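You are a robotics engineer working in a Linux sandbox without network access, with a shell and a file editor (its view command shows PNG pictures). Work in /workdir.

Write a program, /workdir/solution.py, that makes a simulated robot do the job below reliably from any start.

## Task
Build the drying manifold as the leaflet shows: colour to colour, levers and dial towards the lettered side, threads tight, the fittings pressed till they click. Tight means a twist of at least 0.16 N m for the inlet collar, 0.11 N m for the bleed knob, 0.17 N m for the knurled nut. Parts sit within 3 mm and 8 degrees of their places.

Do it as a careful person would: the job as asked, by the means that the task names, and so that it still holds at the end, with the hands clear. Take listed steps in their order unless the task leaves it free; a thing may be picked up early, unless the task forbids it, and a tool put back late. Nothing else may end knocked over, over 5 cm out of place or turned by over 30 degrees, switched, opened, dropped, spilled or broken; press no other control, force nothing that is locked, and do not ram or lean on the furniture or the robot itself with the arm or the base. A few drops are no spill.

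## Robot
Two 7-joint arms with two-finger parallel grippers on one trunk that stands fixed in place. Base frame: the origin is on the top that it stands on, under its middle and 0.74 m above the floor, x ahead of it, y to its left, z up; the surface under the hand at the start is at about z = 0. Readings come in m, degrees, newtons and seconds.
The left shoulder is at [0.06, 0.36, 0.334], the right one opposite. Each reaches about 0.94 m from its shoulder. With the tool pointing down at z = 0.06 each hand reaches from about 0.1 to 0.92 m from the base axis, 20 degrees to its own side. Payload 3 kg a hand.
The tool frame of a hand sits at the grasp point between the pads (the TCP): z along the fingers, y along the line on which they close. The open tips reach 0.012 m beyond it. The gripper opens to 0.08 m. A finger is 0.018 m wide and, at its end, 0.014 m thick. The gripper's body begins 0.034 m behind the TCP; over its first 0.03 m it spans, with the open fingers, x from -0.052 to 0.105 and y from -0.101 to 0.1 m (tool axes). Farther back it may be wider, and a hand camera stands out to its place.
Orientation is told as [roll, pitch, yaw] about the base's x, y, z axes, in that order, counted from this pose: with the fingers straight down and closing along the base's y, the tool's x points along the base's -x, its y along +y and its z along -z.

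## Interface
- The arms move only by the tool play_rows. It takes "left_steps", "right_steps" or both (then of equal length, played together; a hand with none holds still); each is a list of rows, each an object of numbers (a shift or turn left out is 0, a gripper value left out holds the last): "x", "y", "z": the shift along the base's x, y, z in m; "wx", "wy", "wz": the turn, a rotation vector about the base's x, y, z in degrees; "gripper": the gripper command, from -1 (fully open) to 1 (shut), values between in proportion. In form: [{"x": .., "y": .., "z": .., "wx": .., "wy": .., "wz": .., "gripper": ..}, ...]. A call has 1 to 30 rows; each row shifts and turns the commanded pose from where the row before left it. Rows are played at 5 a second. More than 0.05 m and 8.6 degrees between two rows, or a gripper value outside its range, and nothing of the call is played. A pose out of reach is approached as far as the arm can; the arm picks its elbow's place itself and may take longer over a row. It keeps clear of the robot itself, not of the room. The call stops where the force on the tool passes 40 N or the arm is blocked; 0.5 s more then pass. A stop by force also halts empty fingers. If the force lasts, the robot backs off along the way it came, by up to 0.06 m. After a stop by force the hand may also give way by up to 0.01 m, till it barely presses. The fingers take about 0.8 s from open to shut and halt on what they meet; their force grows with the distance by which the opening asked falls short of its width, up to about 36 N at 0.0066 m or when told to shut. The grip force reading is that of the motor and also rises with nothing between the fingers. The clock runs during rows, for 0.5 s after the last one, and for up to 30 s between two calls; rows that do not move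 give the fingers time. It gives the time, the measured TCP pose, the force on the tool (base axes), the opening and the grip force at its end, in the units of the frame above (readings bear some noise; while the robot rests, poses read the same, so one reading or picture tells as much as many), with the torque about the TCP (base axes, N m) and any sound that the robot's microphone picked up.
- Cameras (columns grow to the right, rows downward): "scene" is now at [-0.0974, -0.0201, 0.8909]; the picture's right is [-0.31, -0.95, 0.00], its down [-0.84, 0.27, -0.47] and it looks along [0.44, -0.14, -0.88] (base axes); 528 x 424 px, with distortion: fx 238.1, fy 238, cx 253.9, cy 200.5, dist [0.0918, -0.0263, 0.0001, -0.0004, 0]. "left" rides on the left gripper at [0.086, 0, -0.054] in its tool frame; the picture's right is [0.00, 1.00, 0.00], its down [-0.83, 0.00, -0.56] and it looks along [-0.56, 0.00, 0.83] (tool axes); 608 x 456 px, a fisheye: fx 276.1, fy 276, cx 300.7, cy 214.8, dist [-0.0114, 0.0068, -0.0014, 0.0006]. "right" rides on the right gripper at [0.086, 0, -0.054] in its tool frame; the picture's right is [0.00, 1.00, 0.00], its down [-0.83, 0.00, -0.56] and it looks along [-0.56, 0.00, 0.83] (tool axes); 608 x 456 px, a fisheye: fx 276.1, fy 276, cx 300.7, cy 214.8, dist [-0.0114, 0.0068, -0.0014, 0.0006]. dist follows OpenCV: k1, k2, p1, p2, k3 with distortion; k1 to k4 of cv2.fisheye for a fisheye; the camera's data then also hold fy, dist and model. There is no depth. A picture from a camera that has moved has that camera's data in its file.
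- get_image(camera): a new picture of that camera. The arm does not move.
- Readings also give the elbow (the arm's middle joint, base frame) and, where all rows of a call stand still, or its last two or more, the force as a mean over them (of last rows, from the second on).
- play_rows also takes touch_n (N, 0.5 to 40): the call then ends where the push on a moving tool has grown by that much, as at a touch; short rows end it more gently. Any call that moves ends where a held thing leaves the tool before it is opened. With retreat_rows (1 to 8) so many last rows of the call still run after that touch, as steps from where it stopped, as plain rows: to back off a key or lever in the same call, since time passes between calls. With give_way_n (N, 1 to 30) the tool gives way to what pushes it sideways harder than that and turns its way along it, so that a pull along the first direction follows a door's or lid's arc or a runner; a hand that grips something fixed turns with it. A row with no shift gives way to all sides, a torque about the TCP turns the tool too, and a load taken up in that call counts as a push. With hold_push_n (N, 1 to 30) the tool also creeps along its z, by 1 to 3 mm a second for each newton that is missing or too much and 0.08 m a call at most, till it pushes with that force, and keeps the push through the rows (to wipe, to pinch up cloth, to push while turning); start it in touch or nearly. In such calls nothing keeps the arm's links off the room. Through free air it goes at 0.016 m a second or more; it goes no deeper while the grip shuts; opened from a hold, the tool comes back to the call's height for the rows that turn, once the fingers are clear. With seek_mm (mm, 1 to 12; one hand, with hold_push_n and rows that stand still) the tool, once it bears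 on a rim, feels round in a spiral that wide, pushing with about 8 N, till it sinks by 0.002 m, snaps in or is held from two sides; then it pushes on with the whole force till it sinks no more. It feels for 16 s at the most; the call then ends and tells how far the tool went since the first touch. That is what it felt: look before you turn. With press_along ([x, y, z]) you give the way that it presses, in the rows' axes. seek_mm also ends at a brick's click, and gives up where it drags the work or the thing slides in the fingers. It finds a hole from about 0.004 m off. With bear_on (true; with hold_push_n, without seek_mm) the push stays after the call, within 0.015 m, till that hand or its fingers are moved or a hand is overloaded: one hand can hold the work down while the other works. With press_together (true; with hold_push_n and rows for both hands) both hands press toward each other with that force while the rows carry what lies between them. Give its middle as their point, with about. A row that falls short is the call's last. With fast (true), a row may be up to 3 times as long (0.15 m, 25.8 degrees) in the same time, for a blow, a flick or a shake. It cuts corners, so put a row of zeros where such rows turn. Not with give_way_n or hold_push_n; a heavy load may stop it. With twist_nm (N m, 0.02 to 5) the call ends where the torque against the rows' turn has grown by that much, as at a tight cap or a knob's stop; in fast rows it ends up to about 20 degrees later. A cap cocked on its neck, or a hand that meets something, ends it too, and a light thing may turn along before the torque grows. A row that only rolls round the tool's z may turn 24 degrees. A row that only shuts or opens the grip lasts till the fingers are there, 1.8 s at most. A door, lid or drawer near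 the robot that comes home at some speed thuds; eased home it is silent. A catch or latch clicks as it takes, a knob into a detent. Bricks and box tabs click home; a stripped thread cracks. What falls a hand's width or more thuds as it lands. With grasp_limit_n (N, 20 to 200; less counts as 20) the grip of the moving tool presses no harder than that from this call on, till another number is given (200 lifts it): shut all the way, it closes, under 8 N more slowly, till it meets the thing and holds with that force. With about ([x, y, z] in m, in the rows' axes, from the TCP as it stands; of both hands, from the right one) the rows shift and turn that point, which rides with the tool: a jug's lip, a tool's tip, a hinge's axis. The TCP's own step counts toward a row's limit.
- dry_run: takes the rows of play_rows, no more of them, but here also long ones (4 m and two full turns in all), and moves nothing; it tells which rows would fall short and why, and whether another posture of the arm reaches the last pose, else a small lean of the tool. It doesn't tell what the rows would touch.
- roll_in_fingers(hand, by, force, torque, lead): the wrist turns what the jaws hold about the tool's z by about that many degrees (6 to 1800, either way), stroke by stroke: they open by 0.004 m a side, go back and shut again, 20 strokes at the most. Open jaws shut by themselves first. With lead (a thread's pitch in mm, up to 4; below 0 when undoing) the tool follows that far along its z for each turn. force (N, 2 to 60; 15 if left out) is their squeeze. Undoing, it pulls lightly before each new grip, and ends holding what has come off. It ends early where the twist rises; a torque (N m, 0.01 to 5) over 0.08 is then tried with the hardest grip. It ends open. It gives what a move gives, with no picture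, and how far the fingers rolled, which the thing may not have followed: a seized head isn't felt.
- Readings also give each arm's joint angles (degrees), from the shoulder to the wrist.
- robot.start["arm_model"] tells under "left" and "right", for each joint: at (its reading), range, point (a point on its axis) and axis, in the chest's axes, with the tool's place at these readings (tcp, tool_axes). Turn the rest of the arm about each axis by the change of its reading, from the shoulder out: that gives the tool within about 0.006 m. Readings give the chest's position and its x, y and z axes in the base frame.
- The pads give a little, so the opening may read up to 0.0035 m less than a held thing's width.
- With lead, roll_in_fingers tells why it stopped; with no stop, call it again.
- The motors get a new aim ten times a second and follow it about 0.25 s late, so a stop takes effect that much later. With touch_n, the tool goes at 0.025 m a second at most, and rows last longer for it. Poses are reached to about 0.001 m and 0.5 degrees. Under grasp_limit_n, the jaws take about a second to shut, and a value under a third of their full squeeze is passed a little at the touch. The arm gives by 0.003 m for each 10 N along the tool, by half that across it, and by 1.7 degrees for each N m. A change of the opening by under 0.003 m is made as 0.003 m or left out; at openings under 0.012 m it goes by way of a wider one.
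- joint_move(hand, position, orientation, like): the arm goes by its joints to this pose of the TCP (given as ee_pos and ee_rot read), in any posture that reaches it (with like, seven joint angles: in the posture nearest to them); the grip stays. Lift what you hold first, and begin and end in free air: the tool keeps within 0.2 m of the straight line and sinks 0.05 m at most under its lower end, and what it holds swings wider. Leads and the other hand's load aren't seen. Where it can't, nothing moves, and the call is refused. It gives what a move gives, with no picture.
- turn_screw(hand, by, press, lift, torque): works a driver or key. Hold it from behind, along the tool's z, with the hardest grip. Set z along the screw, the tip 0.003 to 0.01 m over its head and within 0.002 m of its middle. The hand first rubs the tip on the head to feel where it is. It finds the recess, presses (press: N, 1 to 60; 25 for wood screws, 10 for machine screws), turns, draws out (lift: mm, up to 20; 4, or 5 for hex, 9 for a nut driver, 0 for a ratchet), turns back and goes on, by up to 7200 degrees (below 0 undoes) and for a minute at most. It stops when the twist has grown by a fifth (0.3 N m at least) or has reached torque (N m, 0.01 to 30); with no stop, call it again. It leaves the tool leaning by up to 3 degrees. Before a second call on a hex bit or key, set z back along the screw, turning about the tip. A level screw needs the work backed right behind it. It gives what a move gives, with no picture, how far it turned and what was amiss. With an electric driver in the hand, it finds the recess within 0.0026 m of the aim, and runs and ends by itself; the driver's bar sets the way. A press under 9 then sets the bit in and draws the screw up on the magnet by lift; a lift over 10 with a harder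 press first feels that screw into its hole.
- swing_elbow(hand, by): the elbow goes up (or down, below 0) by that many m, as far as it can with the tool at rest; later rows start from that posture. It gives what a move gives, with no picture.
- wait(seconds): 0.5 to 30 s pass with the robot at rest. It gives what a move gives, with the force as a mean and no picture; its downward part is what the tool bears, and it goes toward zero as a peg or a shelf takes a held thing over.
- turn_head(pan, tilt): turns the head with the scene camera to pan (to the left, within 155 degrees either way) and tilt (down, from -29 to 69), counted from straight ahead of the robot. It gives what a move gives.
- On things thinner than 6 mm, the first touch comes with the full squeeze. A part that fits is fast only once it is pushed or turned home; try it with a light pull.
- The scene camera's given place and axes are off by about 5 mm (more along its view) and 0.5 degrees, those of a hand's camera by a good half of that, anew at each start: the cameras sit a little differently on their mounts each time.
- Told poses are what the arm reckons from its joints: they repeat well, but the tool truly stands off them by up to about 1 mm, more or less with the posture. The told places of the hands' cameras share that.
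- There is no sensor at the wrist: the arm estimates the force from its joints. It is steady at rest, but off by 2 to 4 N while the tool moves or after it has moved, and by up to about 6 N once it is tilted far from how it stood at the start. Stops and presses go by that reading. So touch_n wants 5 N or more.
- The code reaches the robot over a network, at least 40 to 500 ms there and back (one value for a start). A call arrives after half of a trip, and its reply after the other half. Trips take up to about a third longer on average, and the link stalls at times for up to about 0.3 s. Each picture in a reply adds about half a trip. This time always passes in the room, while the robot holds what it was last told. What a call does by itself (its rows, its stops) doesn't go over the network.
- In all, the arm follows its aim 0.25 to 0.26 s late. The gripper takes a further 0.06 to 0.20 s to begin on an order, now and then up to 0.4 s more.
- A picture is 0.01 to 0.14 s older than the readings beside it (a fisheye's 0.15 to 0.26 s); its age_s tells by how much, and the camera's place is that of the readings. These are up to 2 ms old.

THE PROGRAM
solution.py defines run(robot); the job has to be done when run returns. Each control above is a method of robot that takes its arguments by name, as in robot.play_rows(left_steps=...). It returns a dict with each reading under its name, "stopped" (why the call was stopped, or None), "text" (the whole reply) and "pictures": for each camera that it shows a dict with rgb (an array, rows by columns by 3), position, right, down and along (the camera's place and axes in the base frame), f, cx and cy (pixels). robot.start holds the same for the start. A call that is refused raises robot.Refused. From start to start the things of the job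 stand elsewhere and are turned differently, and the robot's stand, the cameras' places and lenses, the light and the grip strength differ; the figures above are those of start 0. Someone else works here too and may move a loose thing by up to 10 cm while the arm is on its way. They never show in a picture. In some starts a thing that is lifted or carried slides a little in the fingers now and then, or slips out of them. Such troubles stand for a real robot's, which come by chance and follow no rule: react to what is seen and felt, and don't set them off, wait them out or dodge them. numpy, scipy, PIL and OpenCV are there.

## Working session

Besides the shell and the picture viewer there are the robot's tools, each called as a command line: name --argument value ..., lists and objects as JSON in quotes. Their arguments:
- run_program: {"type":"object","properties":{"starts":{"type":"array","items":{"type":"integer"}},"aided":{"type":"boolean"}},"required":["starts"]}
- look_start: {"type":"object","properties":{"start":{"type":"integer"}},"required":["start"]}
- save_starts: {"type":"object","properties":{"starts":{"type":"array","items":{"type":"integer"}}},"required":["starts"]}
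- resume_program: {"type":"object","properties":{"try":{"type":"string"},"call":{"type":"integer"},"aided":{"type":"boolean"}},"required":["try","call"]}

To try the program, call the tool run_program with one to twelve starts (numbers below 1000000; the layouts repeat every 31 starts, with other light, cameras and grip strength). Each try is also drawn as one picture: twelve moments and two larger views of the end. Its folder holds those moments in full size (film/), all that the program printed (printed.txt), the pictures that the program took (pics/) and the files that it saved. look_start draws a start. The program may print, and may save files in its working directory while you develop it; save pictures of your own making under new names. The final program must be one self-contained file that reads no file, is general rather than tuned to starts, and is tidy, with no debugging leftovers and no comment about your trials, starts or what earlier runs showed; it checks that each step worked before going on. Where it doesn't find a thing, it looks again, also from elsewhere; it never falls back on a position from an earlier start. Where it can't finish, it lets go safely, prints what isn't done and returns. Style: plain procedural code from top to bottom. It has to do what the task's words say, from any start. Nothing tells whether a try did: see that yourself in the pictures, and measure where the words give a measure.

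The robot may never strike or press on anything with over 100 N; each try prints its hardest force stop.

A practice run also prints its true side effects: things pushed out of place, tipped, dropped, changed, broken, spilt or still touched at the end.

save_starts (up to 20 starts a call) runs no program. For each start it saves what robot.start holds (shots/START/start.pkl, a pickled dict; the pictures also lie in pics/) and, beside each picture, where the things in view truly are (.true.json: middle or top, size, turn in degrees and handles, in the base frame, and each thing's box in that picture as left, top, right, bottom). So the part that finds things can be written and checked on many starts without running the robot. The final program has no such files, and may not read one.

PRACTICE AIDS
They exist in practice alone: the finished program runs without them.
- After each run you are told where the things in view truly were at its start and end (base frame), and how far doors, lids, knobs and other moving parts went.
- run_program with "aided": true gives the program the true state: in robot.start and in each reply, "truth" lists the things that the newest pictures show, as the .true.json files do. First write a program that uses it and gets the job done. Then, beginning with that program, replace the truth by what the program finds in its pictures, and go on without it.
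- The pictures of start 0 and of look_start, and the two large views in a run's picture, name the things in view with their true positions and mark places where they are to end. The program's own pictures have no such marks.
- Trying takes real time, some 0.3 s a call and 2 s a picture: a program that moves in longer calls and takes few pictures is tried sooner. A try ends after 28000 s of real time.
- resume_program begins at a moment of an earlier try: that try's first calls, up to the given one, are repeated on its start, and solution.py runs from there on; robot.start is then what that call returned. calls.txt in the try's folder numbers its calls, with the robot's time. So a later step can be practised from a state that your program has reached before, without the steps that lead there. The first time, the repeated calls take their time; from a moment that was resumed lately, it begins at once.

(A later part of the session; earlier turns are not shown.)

```bash
cd /workdir; cat > tab2.py <<'E'
import json,sys,glob,collections,pickle
by=collections.defaultdict(list)
for s in range(31):
    seen={}
    for c in ['scene','left','right']:
        d=json.load(open(f'shots/{s}/pics/000_{c}.true.json'))
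        for t in d['things']:
            seen[(t['name'],tuple(t['centre']))]=t
    b=[t for t in seen.values() if t['name']=='manifold block'][0]
    st=pickle.load(open(f'shots/{s}/start.pkl','rb'))
    print(s,len(seen),b['centre'],b['yaw'],st['left_ee_pos'],st['right_ee_pos'],st['head pan, tilt'],st['chest position'])
    for t in seen.values():
        by[t['name']].append((s,round(t['centre'][0]-b['centre'][0],3),round(t['centre'][1]-b['centre'][1],3),t['centre'][2],t['yaw'],t['tilt']))
for k,v in by.items():
    if k=='manifold block': continue
    print(k)
    print('  '+' | '.join(f"{a[0]}:{a[1]*1000:.0f},{a[2]*1000:.0f},{a[3]*1000:.0f} y{a[4]:.0f} t{a[5]}" for a in v))
E
python3 tab2.py
```

```text
0 16 [0.405, -0.18, 0.04] -90.0 [0.6311, 0.0333, 0.274] [0.4203, -0.5241, 0.2778] [-17.8, 62.2] [0.0001, 0.0001, 0.334]
1 16 [0.405, 0.02, 0.04] -90.0 [0.5994, 0.2248, 0.3069] [0.5536, -0.238, 0.2982] [-4.8, 64.5] [0.0, 0.0, 0.334]
2 16 [0.405, -0.18, 0.04] -90.0 [0.5938, 0.0087, 0.3015] [0.4685, -0.4497, 0.3097] [-16.1, 63.2] [-0.0002, -0.0002, 0.3338]
3 16 [0.405, -0.18, 0.04] -90.0 [0.4851, -0.0111, 0.3299] [0.3718, -0.505, 0.3647] [-18.0, 61.6] [-0.0, 0.0001, 0.3339]
4 16 [0.405, -0.18, 0.04] -90.0 [0.6369, -0.0341, 0.3219] [0.4163, -0.4597, 0.3363] [-10.0, 62.3] [-0.0, -0.0001, 0.3342]
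5 16 [0.405, -0.18, 0.04] -90.0 [0.4845, -0.0335, 0.2863] [0.4386, -0.5188, 0.3395] [-17.8, 62.3] [0.0, 0.0001, 0.3343]
6 16 [0.405, -0.28, 0.04] -90.0 [0.4789, -0.0817, 0.3597] [0.4225, -0.5387, 0.3709] [-28.7, 61.2] [-0.0001, 0.0, 0.334]
7 16 [0.405, -0.18, 0.04] -90.0 [0.5968, 0.0557, 0.2682] [0.485, -0.4761, 0.3249] [-18.2, 62.6] [-0.0, 0.0, 0.3337]
8 16 [0.405, -0.18, 0.04] -90.0 [0.54, -0.0449, 0.3317] [0.4415, -0.5055, 0.263] [-18.2, 61.8] [0.0001, -0.0001, 0.334]
9 16 [0.405, -0.18, 0.04] -90.0 [0.5189, 0.1318, 0.3171] [0.4968, -0.4518, 0.2723] [-14.9, 62.3] [-0.0, -0.0002, 0.3342]
10 16 [0.405, -0.18, 0.04] -90.0 [0.5535, 0.0824, 0.2668] [0.4444, -0.3767, 0.356] [-19.9, 61.1] [0.0, -0.0, 0.334]
11 16 [0.405, -0.18, 0.04] -90.0 [0.6035, 0.0591, 0.324] [0.4622, -0.3748, 0.3118] [-9.5, 61.9] [-0.0001, -0.0001, 0.334]
12 16 [0.405, -0.18, 0.04] -90.0 [0.5423, 0.0839, 0.3376] [0.6035, -0.3296, 0.3146] [-9.2, 61.2] [0.0, -0.0001, 0.334]
13 16 [0.405, -0.28, 0.04] -90.0 [0.6319, -0.0339, 0.2996] [0.4112, -0.4477, 0.371] [-26.8, 62.3] [-0.0001, -0.0001, 0.334]
14 16 [0.405, 0.12, 0.04] -90.0 [0.4653, 0.4682, 0.3455] [0.5916, -0.0214, 0.3054] [18.4, 63.0] [-0.0, 0.0, 0.3341]
15 16 [0.405, -0.18, 0.04] -90.0 [0.4852, 0.0137, 0.3514] [0.338, -0.455, 0.3136] [-14.4, 60.9] [0.0, 0.0001, 0.334]
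16 16 [0.405, -0.18, 0.04] -90.0 [0.5576, -0.0456, 0.2876] [0.4995, -0.4344, 0.3611] [-10.3, 61.9] [0.0001, 0.0, 0.334]
17 16 [0.373, -0.173, 0.04] 92.0 [0.5566, -0.0565, 0.352] [0.3615, -0.3845, 0.3417] [-26.2, 62.2] [0.0, -0.0001, 0.3339]
18 16 [0.405, -0.18, 0.04] -90.0 [0.4847, 0.0161, 0.3508] [0.3902, -0.4121, 0.365] [-20.8, 62.7] [0.0, 0.0001, 0.3338]
19 16 [0.405, 0.02, 0.04] -90.0 [0.5519, 0.3374, 0.2748] [0.5782, -0.1457, 0.3301] [2.2, 62.9] [0.0001, -0.0001, 0.334]
20 16 [0.405, -0.18, 0.04] -90.0 [0.6383, -0.0473, 0.2655] [0.3762, -0.4818, 0.3519] [-17.0, 62.7] [0.0, 0.0001, 0.3342]
21 16 [0.405, -0.03, 0.04] -90.0 [0.6626, 0.2074, 0.3257] [0.5258, -0.2894, 0.2792] [-2.6, 64.3] [0.0001, -0.0, 0.3341]
22 16 [0.405, -0.18, 0.04] -90.0 [0.4767, -0.0912, 0.3611] [0.4071, -0.5338, 0.3584] [-18.6, 62.4] [-0.0, 0.0001, 0.3339]
23 16 [0.405, -0.18, 0.04] -90.0 [0.5189, -0.0558, 0.3377] [0.3123, -0.4279, 0.3192] [-16.7, 61.2] [-0.0, -0.0, 0.3341]
24 16 [0.405, -0.18, 0.04] -90.0 [0.5177, -0.0156, 0.3521] [0.4695, -0.5024, 0.3069] [-13.2, 61.8] [0.0, 0.0, 0.334]
25 16 [0.405, -0.18, 0.04] -90.0 [0.5743, 0.0864, 0.3028] [0.4007, -0.3672, 0.3258] [-20.9, 63.4] [-0.0001, -0.0, 0.3339]
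26 16 [0.405, -0.18, 0.04] -90.0 [0.5802, -0.0445, 0.3247] [0.4007, -0.5216, 0.3189] [-14.8, 61.8] [-0.0001, -0.0, 0.3341]
27 16 [0.405, -0.18, 0.04] -90.0 [0.6345, 0.0237, 0.2965] [0.4708, -0.5006, 0.3558] [-17.7, 61.7] [0.0, -0.0001, 0.3342]
28 16 [0.405, -0.28, 0.04] -90.0 [0.5497, -0.1055, 0.32] [0.3859, -0.5554, 0.3199] [-23.6, 59.9] [-0.0, 0.0001, 0.334]
29 16 [0.39, -0.176, 0.04] -93.0 [0.5784, 0.0804, 0.3375] [0.4919, -0.4574, 0.2801] [-27.6, 68.8] [0.0, 0.0, 0.3341]
30 16 [0.405, -0.18, 0.04] -90.0 [0.4789, 0.0789, 0.3547] [0.418, -0.3722, 0.3195] [-20.4, 63.4] [0.0, -0.0001, 0.3342]
pleated filter
  0:143,296,21 y-157 t0 | 1:73,205,30 y-90 t0 | 2:72,193,30 y-128 t0 | 3:45,210,30 y149 t0 | 4:36,190,30 y-104 t0 | 5:48,204,30 y139 t0 | 6:182,289,21 y100 t0 | 7:39,212,30 y-98 t0 | 8:173,286,21 y57 t0 | 9:73,205,30 y-90 t0 | 10:57,196,30 y31 t0 | 11:185,248,21 y-91 t0 | 12:73,205,30 y-90 t0 | 13:165,275,21 y4 t0 | 14:88,223,30 y15 t0 | 15:64,244,30 y-152 t0 | 16:95,139,30 y0 t0 | 17:120,168,30 y-8 t0 | 18:213,265,21 y99 t0 | 19:81,300,30 y-173 t0 | 20:73,205,30 y-90 t0 | 21:73,205,30 y-90 t0 | 22:73,205,30 y-90 t0 | 23:73,205,30 y-90 t0 | 24:45,186,30 y12 t0 | 25:81,247,30 y139 t0 | 26:188,285,21 y149 t0 | 27:73,205,30 y-90 t0 | 28:171,284,18 y-94 t90 | 29:56,194,30 y-91 t0 | 30:73,205,30 y-90 t0
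hanging eye
  0:-142,67,37 y-69 t0 | 1:-145,-74,37 y177 t0 | 2:-147,0,37 y-90 t0 | 3:-138,51,37 y55 t0 | 4:-147,0,37 y-90 t0 | 5:-147,0,37 y-90 t0 | 6:-139,-66,37 y173 t0 | 7:-133,-64,37 y178 t0 | 8:-147,58,37 y-77 t0 | 9:-135,20,37 y58 t0 | 10:-110,-66,37 y-97 t0 | 11:-178,229,37 y-84 t0 | 12:-131,43,37 y131 t0 | 13:-147,0,37 y-90 t0 | 14:-130,83,37 y79 t0 | 15:-126,-25,37 y-117 t0 | 16:-97,-17,37 y-91 t0 | 17:-122,-287,37 y-135 t0 | 18:-143,60,37 y71 t0 | 19:-113,-287,37 y86 t0 | 20:-147,0,37 y-90 t0 | 21:-140,-43,37 y96 t0 | 22:-213,-276,37 y-86 t0 | 23:-126,-145,37 y55 t0 | 24:-108,-103,37 y-100 t0 | 25:-170,-326,36 y62 t9 | 26:-138,-88,37 y49 t0 | 27:-205,-272,37 y-133 t0 | 28:-140,51,37 y152 t0 | 29:-132,-4,37 y-90 t0 | 30:-148,26,37 y139 t0
inlet collar
  0:68,285,34 y-90 t0 | 1:145,285,30 y-94 t12 | 2:68,285,34 y-90 t0 | 3:68,285,34 y-90 t0 | 4:164,285,25 y-115 t0 | 5:68,285,34 y-90 t0 | 6:68,285,34 y-90 t0 | 7:68,285,34 y-90 t0 | 8:36,288,34 y-7 t0 | 9:68,285,34 y-90 t0 | 10:68,285,34 y-90 t0 | 11:68,285,34 y-90 t0 | 12:199,282,25 y-176 t0 | 13:68,285,34 y-90 t0 | 14:68,285,34 y-90 t0 | 15:238,273,25 y37 t0 | 16:68,285,34 y-90 t0 | 17:100,278,34 y-90 t0 | 18:68,285,34 y-90 t0 | 19:189,266,25 y-57 t0 | 20:230,260,25 y90 t0 | 21:68,285,34 y-90 t0 | 22:68,285,34 y-90 t0 | 23:120,277,34 y-105 t0 | 24:68,285,34 y-90 t0 | 25:186,289,25 y83 t0 | 26:68,285,34 y-90 t0 | 27:68,285,34 y-90 t0 | 28:68,285,34 y-90 t0 | 29:83,281,34 y-90 t0 | 30:68,285,34 y-90 t0
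knurled nut
  0:-232,45,13 y-90 t90 | 0:-184,-103,19 y31 t0 | 1:-213,-216,19 y-31 t0 | 1:-266,-119,10 y159 t0 | 2:-192,41,19 y103 t0 | 2:-290,9,10 y-141 t0 | 3:-170,-41,19 y-174 t0 | 3:-210,44,19 y-118 t0 | 4:-231,67,13 y-102 t90 | 4:-216,-61,19 y150 t0 | 5:-249,86,10 y-105 t180 | 5:-193,-43,19 y143 t0 | 6:-164,-223,19 y-15 t0 | 6:-261,-155,10 y110 t0 | 7:-201,47,19 y70 t0 | 7:-159,-8,19 y134 t0 | 8:-283,-35,10 y137 t0 | 8:-189,-181,19 y-2 t0 | 9:-182,-77,19 y-29 t0 | 9:-264,-16,10 y-178 t0 | 10:-177,127,19 y111 t0 | 10:-195,-206,19 y-115 t0 | 11:-239,27,10 y-18 t0 | 11:-195,111,19 y-21 t0 | 12:-157,157,19 y18 t0 | 12:-162,-147,19 y82 t0 | 13:-203,-217,19 y-175 t0 | 13:-154,-125,19 y-75 t0 | 14:-296,-57,10 y-41 t0 | 14:-190,-83,19 y-41 t0 | 15:-197,-97,19 y-112 t0 | 15:-211,-204,19 y146 t0 | 16:-165,7,19 y-155 t0 | 16:-258,50,10 y-171 t0 | 17:-127,43,19 y-104 t0 | 17:-237,55,10 y-126 t0 | 18:-158,-161,19 y146 t0 | 18:-162,-77,19 y-19 t0 | 19:-283,-94,10 y91 t0 | 19:-150,21,19 y29 t0 | 20:-252,51,10 y39 t180 | 20:-205,-222,19 y50 t0 | 21:-261,-38,10 y-162 t0 | 21:-169,-138,19 y-131 t0 | 22:-226,-81,10 y-15 t7 | 22:-187,-152,19 y-92 t0 | 23:-193,-15,19 y110 t0 | 23:-200,-170,19 y47 t0 | 24:-177,-102,19 y177 t0 | 24:-192,-16,19 y-150 t0 | 25:-264,117,10 y172 t180 | 25:-288,5,10 y-126 t0 | 26:-215,-26,19 y-163 t0 | 26:-160,38,19 y-47 t0 | 27:-263,-87,10 y35 t180 | 27:-172,-93,19 y-173 t0 | 28:-189,-210,19 y-122 t0 | 28:-215,-79,19 y57 t0 | 29:-137,143,19 y131 t0 | 29:-197,-24,19 y-163 t0 | 30:-194,186,19 y-138 t0 | 30:-230,-67,10 y60 t0
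bleed knob
  0:-67,-294,26 y-90 t0 | 1:91,-246,22 y118 t0 | 2:92,-251,22 y111 t0 | 3:-67,-294,26 y-90 t0 | 4:-67,-294,26 y-90 t0 | 5:-67,-294,26 y-90 t0 | 6:-67,-294,26 y-90 t0 | 7:64,-218,22 y80 t0 | 8:-67,-294,26 y-90 t0 | 9:79,-277,22 y-163 t0 | 10:-70,-366,13 y-167 t180 | 11:43,-299,22 y155 t0 | 12:-67,-294,26 y-90 t0 | 13:-67,-294,26 y-90 t0 | 14:35,-193,22 y-171 t0 | 15:-67,-294,26 y-90 t0 | 16:47,-302,22 y157 t0 | 17:94,-200,22 y-36 t0 | 18:-67,-294,26 y-90 t0 | 19:84,-271,22 y-177 t0 | 20:35,-195,22 y111 t0 | 21:67,-196,22 y1 t0 | 22:97,-150,22 y-15 t0 | 23:35,-277,22 y-48 t0 | 24:75,-214,22 y-85 t0 | 25:30,-296,22 y62 t0 | 26:44,-234,22 y23 t0 | 27:34,-297,22 y-92 t90 | 28:-67,-294,26 y-90 t0 | 29:-52,-298,26 y-90 t0 | 30:91,-102,22 y-174 t0
pressure gauge
  0:30,-308,18 y25 t90 | 1:15,-294,42 y-170 t0 | 2:35,-240,18 y41 t90 | 3:88,-227,18 y36 t90 | 4:-12,-242,45 y-90 t0 | 5:85,-270,18 y104 t90 | 6:93,-209,18 y95 t90 | 7:28,-239,18 y-175 t90 | 8:52,-267,18 y-145 t90 | 9:-12,-242,45 y-90 t0 | 10:33,-205,18 y-16 t90 | 11:98,34,18 y-77 t90 | 12:65,-287,18 y128 t90 | 13:-12,-242,45 y-90 t0 | 14:83,-290,18 y-65 t90 | 15:88,-190,18 y-77 t90 | 16:69,-239,18 y95 t90 | 17:108,-295,18 y142 t90 | 18:33,-282,18 y1 t90 | 19:69,-200,18 y127 t90 | 20:53,-281,18 y17 t90 | 21:36,-289,18 y-44 t90 | 22:-12,-242,45 y-90 t0 | 23:82,-299,18 y115 t90 | 24:-12,-242,45 y-90 t0 | 25:-12,-242,45 y-90 t0 | 26:49,-179,18 y43 t90 | 27:78,-229,18 y-18 t90 | 28:82,-199,18 y-33 t90 | 29:58,-299,18 y56 t90 | 30:-12,-242,45 y-90 t0
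blanking stopper
  0:-115,213,19 y-121 t90 | 0:41,186,19 y9 t90 | 1:-110,192,19 y-126 t90 | 1:31,186,19 y-82 t90 | 2:-106,101,19 y-59 t90 | 2:155,230,14 y-9 t180 | 3:-168,302,19 y151 t90 | 3:152,242,10 y72 t90 | 4:-165,268,19 y-123 t90 | 4:20,277,19 y-88 t90 | 5:-97,129,19 y31 t90 | 5:98,9,19 y99 t90 | 6:-170,283,19 y114 t90 | 6:140,236,10 y50 t90 | 7:-173,296,19 y-77 t90 | 7:101,136,19 y11 t90 | 8:-90,56,19 y-91 t90 | 8:89,199,19 y-124 t90 | 9:-191,247,19 y35 t90 | 9:-12,238,26 y-90 t0 | 10:-143,181,19 y86 t90 | 10:140,305,10 y130 t90 | 11:-126,221,19 y-171 t90 | 11:150,297,10 y78 t90 | 12:-184,230,19 y-117 t90 | 12:-12,238,26 y-90 t0 | 13:-109,241,19 y-55 t90 | 13:89,222,19 y176 t90 | 14:-126,277,19 y-178 t90 | 14:169,244,10 y-174 t90 | 15:-155,291,19 y-179 t90 | 15:71,310,19 y-176 t90 | 16:-184,265,19 y161 t90 | 16:31,201,19 y122 t90 | 17:-113,267,19 y136 t90 | 17:173,283,10 y-14 t90 | 18:-182,278,19 y-158 t90 | 18:72,183,19 y143 t90 | 19:-134,128,19 y107 t90 | 19:94,222,19 y-179 t90 | 20:-151,171,19 y109 t90 | 20:28,213,19 y79 t90 | 21:-96,0,19 y-179 t90 | 21:88,41,19 y-166 t90 | 22:-190,232,19 y158 t90 | 22:160,293,10 y0 t90 | 23:-89,-20,19 y170 t90 | 23:23,231,19 y105 t90 | 24:-137,170,19 y-87 t90 | 24:-12,238,26 y-90 t0 | 25:-107,255,19 y178 t90 | 25:90,142,19 y39 t90 | 26:-133,232,19 y124 t90 | 26:-12,238,26 y-90 t0 | 27:-113,288,19 y-144 t90 | 27:20,233,19 y170 t90 | 28:-130,196,19 y-149 t90 | 28:-12,238,26 y-90 t0 | 29:-93,243,19 y-88 t90 | 29:105,92,19 y152 t90 | 30:-126,258,19 y-176 t90 | 30:25,183,19 y-7 t90
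red valve
  0:-151,308,17 y49 t90 | 1:-97,-7,17 y24 t90 | 2:-92,-16,17 y52 t90 | 3:-110,195,17 y-39 t90 | 4:-93,80,17 y20 t90 | 5:-91,-62,17 y-97 t90 | 6:-144,228,17 y43 t90 | 7:-111,267,18 y-42 t90 | 8:-120,234,17 y165 t90 | 9:-128,100,17 y-24 t90 | 10:-101,178,33 y111 t0 | 11:-120,262,17 y6 t90 | 12:-109,206,17 y-26 t90 | 13:-137,190,17 y69 t90 | 14:-78,238,36 y-90 t0 | 15:-152,168,17 y-135 t90 | 16:-129,175,17 y-4 t90 | 17:-117,-56,17 y-169 t90 | 18:-123,194,17 y62 t90 | 19:-110,79,17 y86 t90 | 20:-115,293,17 y-20 t90 | 21:-104,113,17 y-178 t90 | 22:-114,218,17 y-170 t90 | 23:-162,239,17 y-78 t90 | 24:-172,236,17 y138 t90 | 25:-121,173,17 y167 t90 | 26:-172,264,17 y1 t90 | 27:-176,266,17 y85 t90 | 28:-132,309,17 y173 t90 | 29:-117,100,17 y60 t90 | 30:-177,281,17 y-80 t90
blue valve
  0:-16,290,36 y-90 t0 | 1:-16,290,36 y-90 t0 | 2:192,301,8 y-144 t90 | 3:-16,290,36 y-90 t0 | 4:90,124,17 y151 t90 | 5:175,269,8 y-166 t90 | 6:60,188,17 y-72 t90 | 7:-16,290,36 y-90 t0 | 8:28,220,17 y6 t90 | 9:-16,290,36 y-90 t0 | 10:36,239,17 y83 t90 | 11:-16,290,36 y-90 t0 | 12:-16,290,36 y-90 t0 | 13:-16,290,36 y-90 t0 | 14:-16,290,36 y-90 t0 | 15:103,63,17 y-86 t90 | 16:99,60,17 y-75 t90 | 17:171,241,10 y175 t90 | 18:-16,290,36 y-90 t0 | 19:54,245,17 y171 t90 | 20:36,300,17 y-22 t90 | 21:-16,290,36 y-90 t0 | 22:-16,290,36 y-90 t0 | 23:-16,290,36 y-90 t0 | 24:-16,290,36 y-90 t0 | 25:37,305,17 y16 t90 | 26:42,180,17 y-143 t90 | 27:-16,290,36 y-90 t0 | 28:-16,290,36 y-90 t0 | 29:161,240,8 y-24 t90 | 30:141,257,8 y0 t90
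yellow valve
  0:-120,159,17 y-15 t90 | 1:-137,100,17 y109 t90 | 2:-179,261,17 y-156 t90 | 3:-92,-53,17 y-89 t90 | 4:-123,161,17 y14 t90 | 5:-149,256,17 y-157 t90 | 6:-134,27,17 y-71 t90 | 7:-124,168,17 y149 t90 | 8:-176,231,17 y-174 t90 | 9:-176,334,8 y92 t90 | 10:-131,298,17 y126 t90 | 11:-103,160,18 y-19 t90 | 12:-184,272,17 y-122 t90 | 13:-184,286,17 y105 t90 | 14:-78,186,36 y-90 t0 | 15:-161,251,17 y28 t90 | 16:-95,103,17 y114 t90 | 17:-107,94,17 y-7 t90 | 18:-109,279,18 y-10 t90 | 19:-169,258,17 y-114 t90 | 20:-102,37,17 y-101 t90 | 21:-112,213,19 y18 t90 | 22:-129,80,17 y-152 t90 | 23:-125,122,17 y54 t90 | 24:-123,263,17 y108 t90 | 25:-162,256,17 y-59 t90 | 26:-119,288,17 y161 t90 | 27:-140,140,17 y-170 t90 | 28:-113,120,17 y151 t90 | 29:-143,261,17 y-19 t90 | 30:-135,110,17 y139 t90
green valve
  0:139,255,12 y155 t90 | 1:96,23,17 y-109 t90 | 2:-16,186,36 y-90 t0 | 3:-16,186,36 y-90 t0 | 4:92,198,17 y69 t90 | 5:-16,186,36 y-90 t0 | 6:-16,186,36 y-90 t0 | 7:198,252,8 y-173 t90 | 8:-16,186,36 y-90 t0 | 9:101,57,17 y86 t90 | 10:90,-4,17 y-148 t90 | 11:68,219,17 y-113 t90 | 12:-16,186,36 y-90 t0 | 13:137,308,8 y-1 t90 | 14:148,295,14 y133 t90 | 15:-16,186,36 y-90 t0 | 16:-16,186,36 y-90 t0 | 17:16,179,36 y-90 t0 | 18:37,204,17 y19 t90 | 19:24,179,18 y158 t90 | 20:-16,186,36 y-90 t0 | 21:148,275,8 y-50 t90 | 22:-16,186,36 y-90 t0 | 23:-16,186,36 y-90 t0 | 24:-16,186,36 y-90 t0 | 25:28,192,17 y8 t90 | 26:-16,186,36 y-90 t0 | 27:135,268,14 y71 t105 | 28:49,177,17 y-51 t90 | 29:-1,182,36 y-90 t0 | 30:97,35,17 y109 t90
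red hose tail
  0:62,-186,17 y93 t90 | 1:35,-201,17 y167 t90 | 2:21,-311,17 y-171 t90 | 3:-12,-294,35 y-90 t0 | 4:97,-66,18 y115 t90 | 5:97,-45,17 y143 t90 | 6:-12,-294,35 y-90 t0 | 7:42,-309,18 y-112 t90 | 8:36,-208,18 y87 t90 | 9:40,-257,17 y-174 t90 | 10:37,-262,17 y-167 t90 | 11:-12,-294,35 y-90 t0 | 12:20,-302,17 y164 t90 | 13:23,-213,17 y-169 t90 | 14:-12,-294,35 y-90 t0 | 15:26,-214,18 y135 t90 | 16:-12,-294,35 y-90 t0 | 17:49,-288,17 y-169 t90 | 18:45,-179,18 y-32 t90 | 19:20,-270,17 y170 t90 | 20:98,-187,18 y156 t90 | 21:30,-203,17 y61 t90 | 22:68,-231,17 y-147 t90 | 23:24,-201,17 y154 t90 | 24:80,-284,18 y138 t90 | 25:-12,-294,35 y-90 t0 | 26:-60,-331,9 y174 t90 | 27:41,-187,17 y166 t90 | 28:30,-276,17 y127 t90 | 29:49,-199,17 y-180 t90 | 30:23,-198,17 y-157 t90
blue hose tail
  0:94,-34,17 y173 t90 | 1:-67,-328,9 y178 t90 | 2:99,-147,17 y130 t90 | 3:63,-172,18 y160 t90 | 4:58,-286,18 y-27 t90 | 5:104,-178,17 y92 t90 | 6:-67,-190,35 y-90 t0 | 7:-67,-190,35 y-90 t0 | 8:-67,-190,35 y-90 t0 | 9:36,-189,17 y-149 t90 | 10:-67,-190,35 y-90 t0 | 11:-67,-190,35 y-90 t0 | 12:97,-75,17 y137 t90 | 13:34,-292,17 y-89 t90 | 14:39,-299,17 y-142 t90 | 15:-67,-190,35 y-90 t0 | 16:103,-68,18 y-111 t90 | 17:92,-95,17 y121 t90 | 18:-67,-190,35 y-90 t0 | 19:-67,-190,35 y-90 t0 | 20:21,-277,18 y74 t90 | 21:98,-233,17 y150 t90 | 22:-63,-328,8 y-95 t90 | 23:88,71,17 y87 t90 | 24:-67,-190,35 y-90 t0 | 25:44,-209,17 y-86 t90 | 26:100,-161,18 y-80 t90 | 27:-67,-190,35 y-90 t0 | 28:-67,-190,35 y-90 t0 | 29:74,-254,17 y62 t90 | 30:23,-291,17 y170 t90
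```

```bash
cd /workdir; python3 -c "
from PIL import Image
for s in (17,29,14,1):
    Image.open(f'shots/{s}/pics/000_scene.png').crop((130,60,400,280)).resize((810,660),Image.LANCZOS).save(f'/tmp/s{s}.png')
im=Image.new('RGB',(1620,1320))
for i,s in enumerate((17,29,14,1)): im.paste(Image.open(f'/tmp/s{s}.png'),((i%2)*810,(i//2)*660))
im.save('/tmp/a.png')
"; python3 -c "import cv2,scipy,numpy;print(cv2.__version__,scipy.__version__,numpy.__version__)"; pip list 2>/dev/null | head -50; which gcc g++ cc clang
```

```text
4.12.0 1.16.1 2.3.5which: no gcc in (/usr/local/sbin:/usr/local/bin:/usr/sbin:/usr/bin:/sbin:/bin)
which: no g++ in (/usr/local/sbin:/usr/local/bin:/usr/sbin:/usr/bin:/sbin:/bin)
which: no cc in (/usr/local/sbin:/usr/local/bin:/usr/sbin:/usr/bin:/sbin:/bin)
which: no clang in (/usr/local/sbin:/usr/local/bin:/usr/sbin:/usr/bin:/sbin:/bin)
```

View /tmp/a.png

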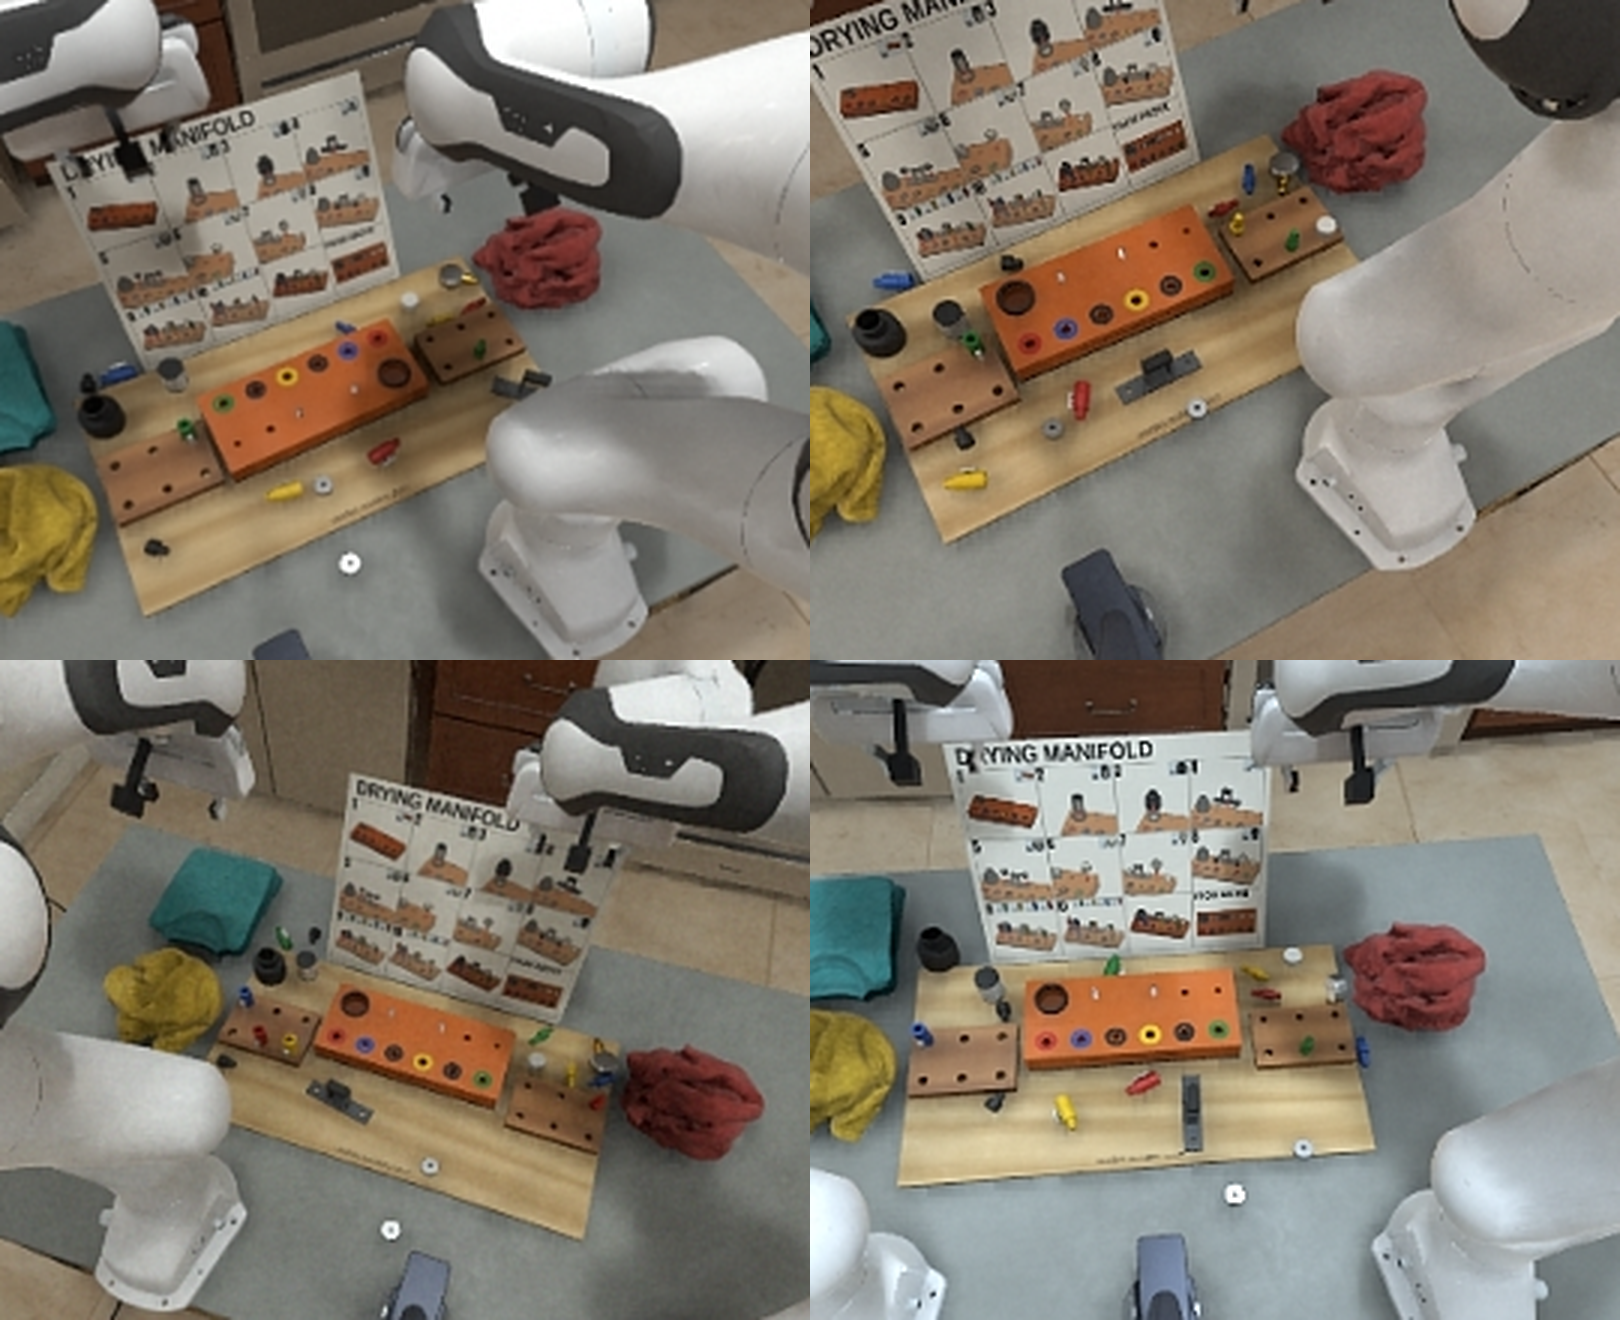

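```bash
mkdir -p /workdir/dev && cd /workdir && cat > dev/base.py <<'E'
import numpy as np, cv2, pickle, time
from scipy.spatial.transform import Rotation as Rot
R0 = np.diag([-1.0, 1.0, -1.0])
S = {}
def note(r):
    S['r'] = r
    return r
def rpy2R(rpy):
    return Rot.from_euler('xyz', rpy, degrees=True).as_matrix() @ R0
def R2rpy(R):
    return Rot.from_matrix(R @ R0).as_euler('xyz', degrees=True)
def pose(h):
    r = S['r']
    return np.array(r[h + '_ee_pos'], float), rpy2R(r[h + '_ee_rot'])
def rows_to(p0, R0_, p, R, step=0.045, turn=8.0):
    d = np.array(p) - p0
    w = Rot.from_matrix(R @ R0_.T).as_rotvec(degrees=True)
    n = max(1, int(np.ceil(max(np.linalg.norm(d) / step, np.linalg.norm(w) / turn))))
    return [dict(x=d[0]/n, y=d[1]/n, z=d[2]/n, wx=w[0]/n, wy=w[1]/n, wz=w[2]/n) for _ in range(n)]
def go(robot, h, p, R=None, grip=None, **kw):
    p0, Rn = pose(h)
    if R is None: R = Rn
    rows = rows_to(p0, Rn, p, R)
    if grip is not None: rows[0]['gripper'] = grip
    while rows:
        r = note(robot.play_rows(**{h + '_steps': rows[:30]}, **kw)); rows = rows[30:]
        if r['stopped']:
            print('stopped', r['stopped']); break
    return r
def snap(robot, cam, name):
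    r = robot.get_image(camera=cam)
    pic = r['pictures'][cam]
    pickle.dump(dict(pic=pic, read={k: v for k, v in S['r'].items() if k != 'pictures'}, truth=r.get('truth')), open(name + '.pkl', 'wb'))
    return r
E
cat > solution.py <<'E'
import sys
sys.path.insert(0, '/workdir/dev')
from base import *
import os
def run(robot):
    print(os.getcwd(), [a for a in dir(robot) if not a.startswith('_')])
    note(robot.start)
    print(robot.start.get('truth'))
    r = go(robot, 'right', [0.35, -0.55, 0.35], rpy2R([0,0,0]))
    print(r['text']); print(r.keys())
    r = go(robot, 'left', [0.50, 0.02, 0.30], rpy2R([0,-10,0]))
    r = snap(robot, 'left', 'a0'); print(r['text']); print(r.keys())
    r = go(robot, 'left', [0.55, 0.02, 0.25], rpy2R([0,-20,0]))
    snap(robot, 'left', 'a1')
    r = go(robot, 'left', [0.45, 0.02, 0.25], rpy2R([0,20,0]))
    snap(robot, 'left', 'a2')
    snap(robot, 'scene', 'a3')
E
```

```text
(no output)
```

run_program --starts '[1]' --aided true

```text
start 1: the program ran to its end; ended at 8 s after 8 calls; force stops 0; side effects: none; picture: runs/004_start1/film.png
truly, at the start (base frame, m): manifold block middle [0.405, 0.02, 0.04], turned -90.0 degrees; pleated filter middle [0.478, 0.225, 0.03], turned -90.0 degrees; hanging eye middle [0.26, -0.054, 0.037], turned 177.0 degrees; inlet collar middle [0.55, 0.305, 0.03], turned -94.0 degrees; knurled nut middle [0.192, -0.196, 0.019], turned -31.0 degrees; knurled nut middle [0.139, -0.099, 0.01], turned 159.0 degrees; bleed knob middle [0.496, -0.226, 0.022], turned 118.0 degrees; pressure gauge middle [0.42, -0.274, 0.042], turned -170.0 degrees; blanking stopper middle [0.295, 0.212, 0.019], turned -126.0 degrees; blanking stopper middle [0.436, 0.206, 0.019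], turned -82.0 degrees; red valve middle [0.308, 0.013, 0.017], turned 24.0 degrees; blue valve middle [0.389, 0.31, 0.036], turned -90.0 degrees; yellow valve middle [0.268, 0.12, 0.017], turned 109.0 degrees; green valve middle [0.501, 0.043, 0.017], turned -109.0 degrees; red hose tail middle [0.44, -0.181, 0.017], turned 167.0 degrees; blue hose tail middle [0.338, -0.308, 0.009], turned 178.0 degrees
truly, at the end (base frame, m): manifold block middle [0.405, 0.02, 0.04], turned -90.0 degrees; pleated filter middle [0.478, 0.225, 0.03], turned -90.0 degrees; hanging eye middle [0.26, -0.054, 0.037], turned 177.0 degrees; inlet collar middle [0.55, 0.305, 0.03], turned -94.0 degrees; knurled nut middle [0.192, -0.196, 0.019], turned -31.0 degrees; knurled nut middle [0.139, -0.099, 0.01], turned 159.0 degrees; bleed knob middle [0.496, -0.226, 0.022], turned 118.0 degrees; pressure gauge middle [0.42, -0.274, 0.042], turned -170.0 degrees; blanking stopper middle [0.295, 0.212, 0.019], turned -126.0 degrees; blanking stopper middle [0.436, 0.206, 0.019], turned -82.0 degrees; red valve middle [0.308, 0.013, 0.017], turned 24.0 degrees; blue valve middle [0.389, 0.31, 0.036], turned -90.0 degrees; yellow valve middle [0.268, 0.12, 0.017], turned 109.0 degrees; green valve middle [0.501, 0.043, 0.017], turned -109.0 degrees; red hose tail middle [0.44, -0.181, 0.017], turned 167.0 degrees; blue hose tail middle [0.338, -0.308, 0.009], turned 178.0 degrees
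042], 'size': [0.04, 0.018, 0.065], 'yaw': -170.0, 'tilt': 0, 'foot_top_z': [0.009, 0.074]}, {'name': 'blanking stopper', 'centre': [0.295, 0.212, 0.019], 'size': [0.02, 0.02, 0.028], 'yaw': -126.0, 'tilt': 90, 'foot_top_z': [0.007, 0.031]}, {'name': 'blanking stopper', 'centre': [0.436, 0.206, 0.019], 'size': [0.02, 0.02, 0.028], 'yaw': -82.0, 'tilt': 90, 'foot_top_z': [0.006, 0.032]}, {'name': 'red valve', 'centre': [0.308, 0.013, 0.017], 'size': [0.02, 0.028, 0.048], 'yaw': 24.0, 'tilt': 90, 'foot_top_z': [0.003, 0.032]}, {'name': 'blue valve', 'centre': [0.389, 0.31, 0.036], 'size': [0.02, 0.028, 0.048], 'yaw': -90.0, 'tilt': 0, 'foot_top_z': [0.012, 0.06]}, {'name': 'yellow valve', 'centre': [0.268, 0.12, 0.017], 'size': [0.02, 0.028, 0.048], 'yaw': 109.0, 'tilt': 90, 'foot_top_z': [0.003, 0.032]}, {'name': 'green valve', 'centre': [0.501, 0.043, 0.017], 'size': [0.02, 0.028, 0.048], 'yaw': -109.0, 'tilt': 90, 'foot_top_z': [0.003, 0.032]}, {'name': 'red hose tail', 'centre': [0.44, -0.181, 0.017], 'size': [0.017, 0.017, 0.046], 'yaw': 167.0, 'tilt': 90, 'foot_top_z': [0.007, 0.027]}, {'name': 'blue hose tail', 'centre': [0.338, -0.308, 0.009], 'size': [0.017, 0.017, 0.046], 'yaw': 178.0, 'tilt': 90, 'foot_top_z': [0.0, 0.017]}]
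t: 3.2
left_ee_pos: [0.5994, 0.225, 0.3067]
left_ee_rot: [0.0, 0.0, 0.1]
left_ft_force: [0.2, -0.5, -0.3]
left_moment: [0.08, 0.01, 0.01]
left_width: 0.0799
left_grasp_force: 0.1
left_joint angles: [9.4, 2.9, 4.7, 118.9, -0.3, 58.3, 14.3]
left_elbow: [0.155, 0.3371, 0.646]
right_ee_pos: [0.3514, -0.55, 0.351]
right_ee_rot: [0.0, 0.0, 0.0]
right_ft_force: [0.8, 1.9, 0.4]
right_moment: [-0.18, -0.02, 0.02]
right_width: 0.0799
right_grasp_force: 0.0
right_joint angles: [-10.7, -39.5, -19.8, 150.4, -13.5, 68.0, -21.1]
right_elbow: [-0.084, -0.3611, 0.6269]
right joints allow a turn about the tool's z of: [210.0, -230.0]
chest position: [0.0, 0.0, 0.334]
chest axes: [[1.0, 0.0, 0.0], [0.0, 1.0, 0.0], [0.0, 0.0, 1.0]]
head pan, tilt: [-4.8, 64.5]
dict_keys(['stopped', 'text', 't', 'left_ee_pos', 'left_ee_rot', 'left_ft_force', 'left_moment', 'left_width', 'left_grasp_force', 'left_joint angles', 'left_elbow', 'right_ee_pos', 'right_ee_rot', 'right_ft_force', 'right_moment', 'right_width', 'right_grasp_force', 'right_joint angles', 'right_elbow', "right joints allow a turn about the tool's z of", 'chest position', 'chest axes', 'head pan, tilt', 'truth', 'pictures'])
taken
dict_keys(['stopped', 'text', 'taken', 'truth', 'pictures'])
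```

```bash
cd /workdir; ls -R runs/004_start1 | head -60; head -c 600 runs/004_start1/printed.txt; cat runs/004_start1/calls.txt; grep -o "'name': '[a-z ]*'" runs/004_start1/printed.txt | sort | uniq -c
```

```text
runs/004_start1:
a0.pkl
a1.pkl
a2.pkl
a3.pkl
calls.txt
film
film.png
pics
printed.txt
solution.py

runs/004_start1/film:
00_0s.png
01_0s.png
02_5s.png
03_5s.png
04_5s.png
05_5s.png
06_8s.png
07_8s.png
08_8s.png
09_8s.png
10_8s.png
11_8s.png

runs/004_start1/pics:
000_left.json
000_left.png
000_right.json
000_right.png
000_scene.json
000_scene.png
003_left.json
003_left.png
006_left.json
006_left.png
008_left.json
008_left.png
009_scene.json
009_scene.png
/workdir/runs/004_start1 ['Refused', 'start']
[{'name': 'manifold block', 'centre': [0.405, 0.02, 0.04], 'size': [0.3, 0.128, 0.061], 'yaw': -90.0, 'tilt': 0, 'foot_top_z': [0.009, 0.07]}, {'name': 'pleated filter', 'centre': [0.478, 0.225, 0.03], 'size': [0.036, 0.036, 0.042], 'yaw': -90.0, 'tilt': 0, 'foot_top_z': [0.009, 0.051]}, {'name': 'hanging eye', 'centre': [0.26, -0.054, 0.037], 'size': [0.112, 0.026, 0.056], 'yaw': 177.0, 'tilt': 0, 'foot_top_z': [0.009, 0.065]}, {'name': 'inlet collar', 'centre': [0.55, 0.305, 0.03], 'size': [0.056, 0.056, 0.05], 'yaw': -94.0, 'tilt': 12, 'foot_top1 3.2 s play_rows
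2 5.0 s play_rows
3 5.1 s get_image
4 6.2 s play_rows
5 6.3 s get_image
6 8.0 s play_rows
7 8.1 s get_image
8 8.3 s get_image
      2 'name': 'blanking stopper'
      1 'name': 'bleed knob'
      1 'name': 'blue hose tail'
      1 'name': 'blue valve'
      1 'name': 'green valve'
      1 'name': 'hanging eye'
      1 'name': 'inlet collar'
      2 'name': 'knurled nut'
      1 'name': 'manifold block'
      1 'name': 'pleated filter'
      1 'name': 'pressure gauge'
      1 'name': 'red hose tail'
      1 'name': 'red valve'
      1 'name': 'yellow valve'
```

View /workdir/runs/004_start1/film.png

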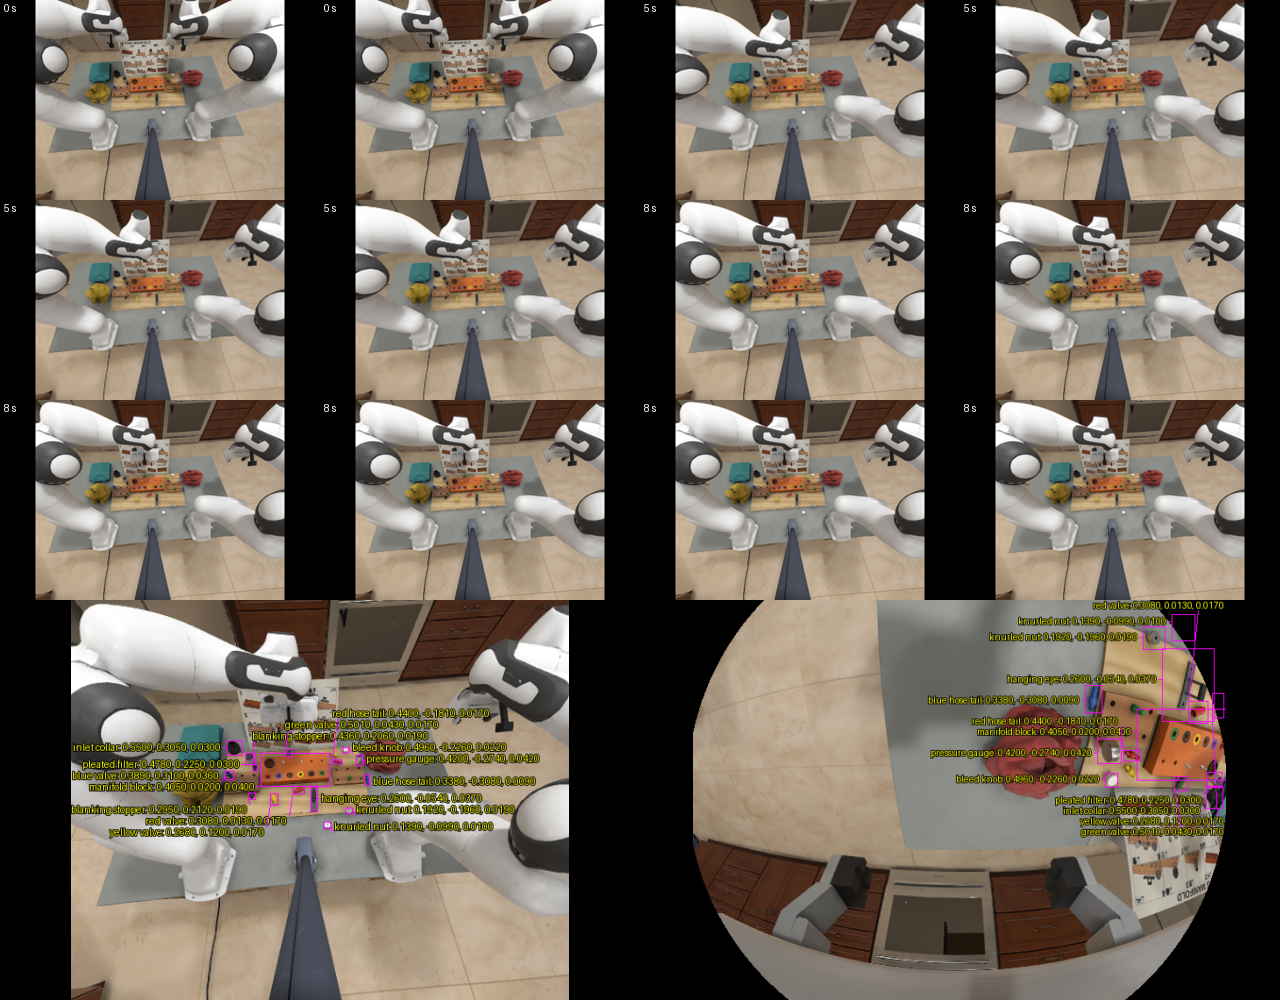

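```bash
cd /workdir; cat > dev/mont.py <<'E'
import sys
from PIL import Image
# usage: mont.py out cols scale rot files...
out,cols,scale,rot=sys.argv[1],int(sys.argv[2]),float(sys.argv[3]),int(sys.argv[4])
ims=[Image.open(f).convert('RGB') for f in sys.argv[5:]]
ims=[i.rotate(rot,expand=True).resize((int(i.width*scale),int(i.height*scale)),Image.LANCZOS) for i in ims]
w=max(i.width for i in ims);h=max(i.height for i in ims)
rows=(len(ims)+cols-1)//cols
im=Image.new('RGB',(w*cols,h*rows))
for k,i in enumerate(ims): im.paste(i,((k%cols)*w,(k//cols)*h))
im.save(out)
E
python3 dev/mont.py /tmp/a.png 2 1.5 180 runs/004_start1/pics/00[368]_left.png
```

```text
(no output)
```

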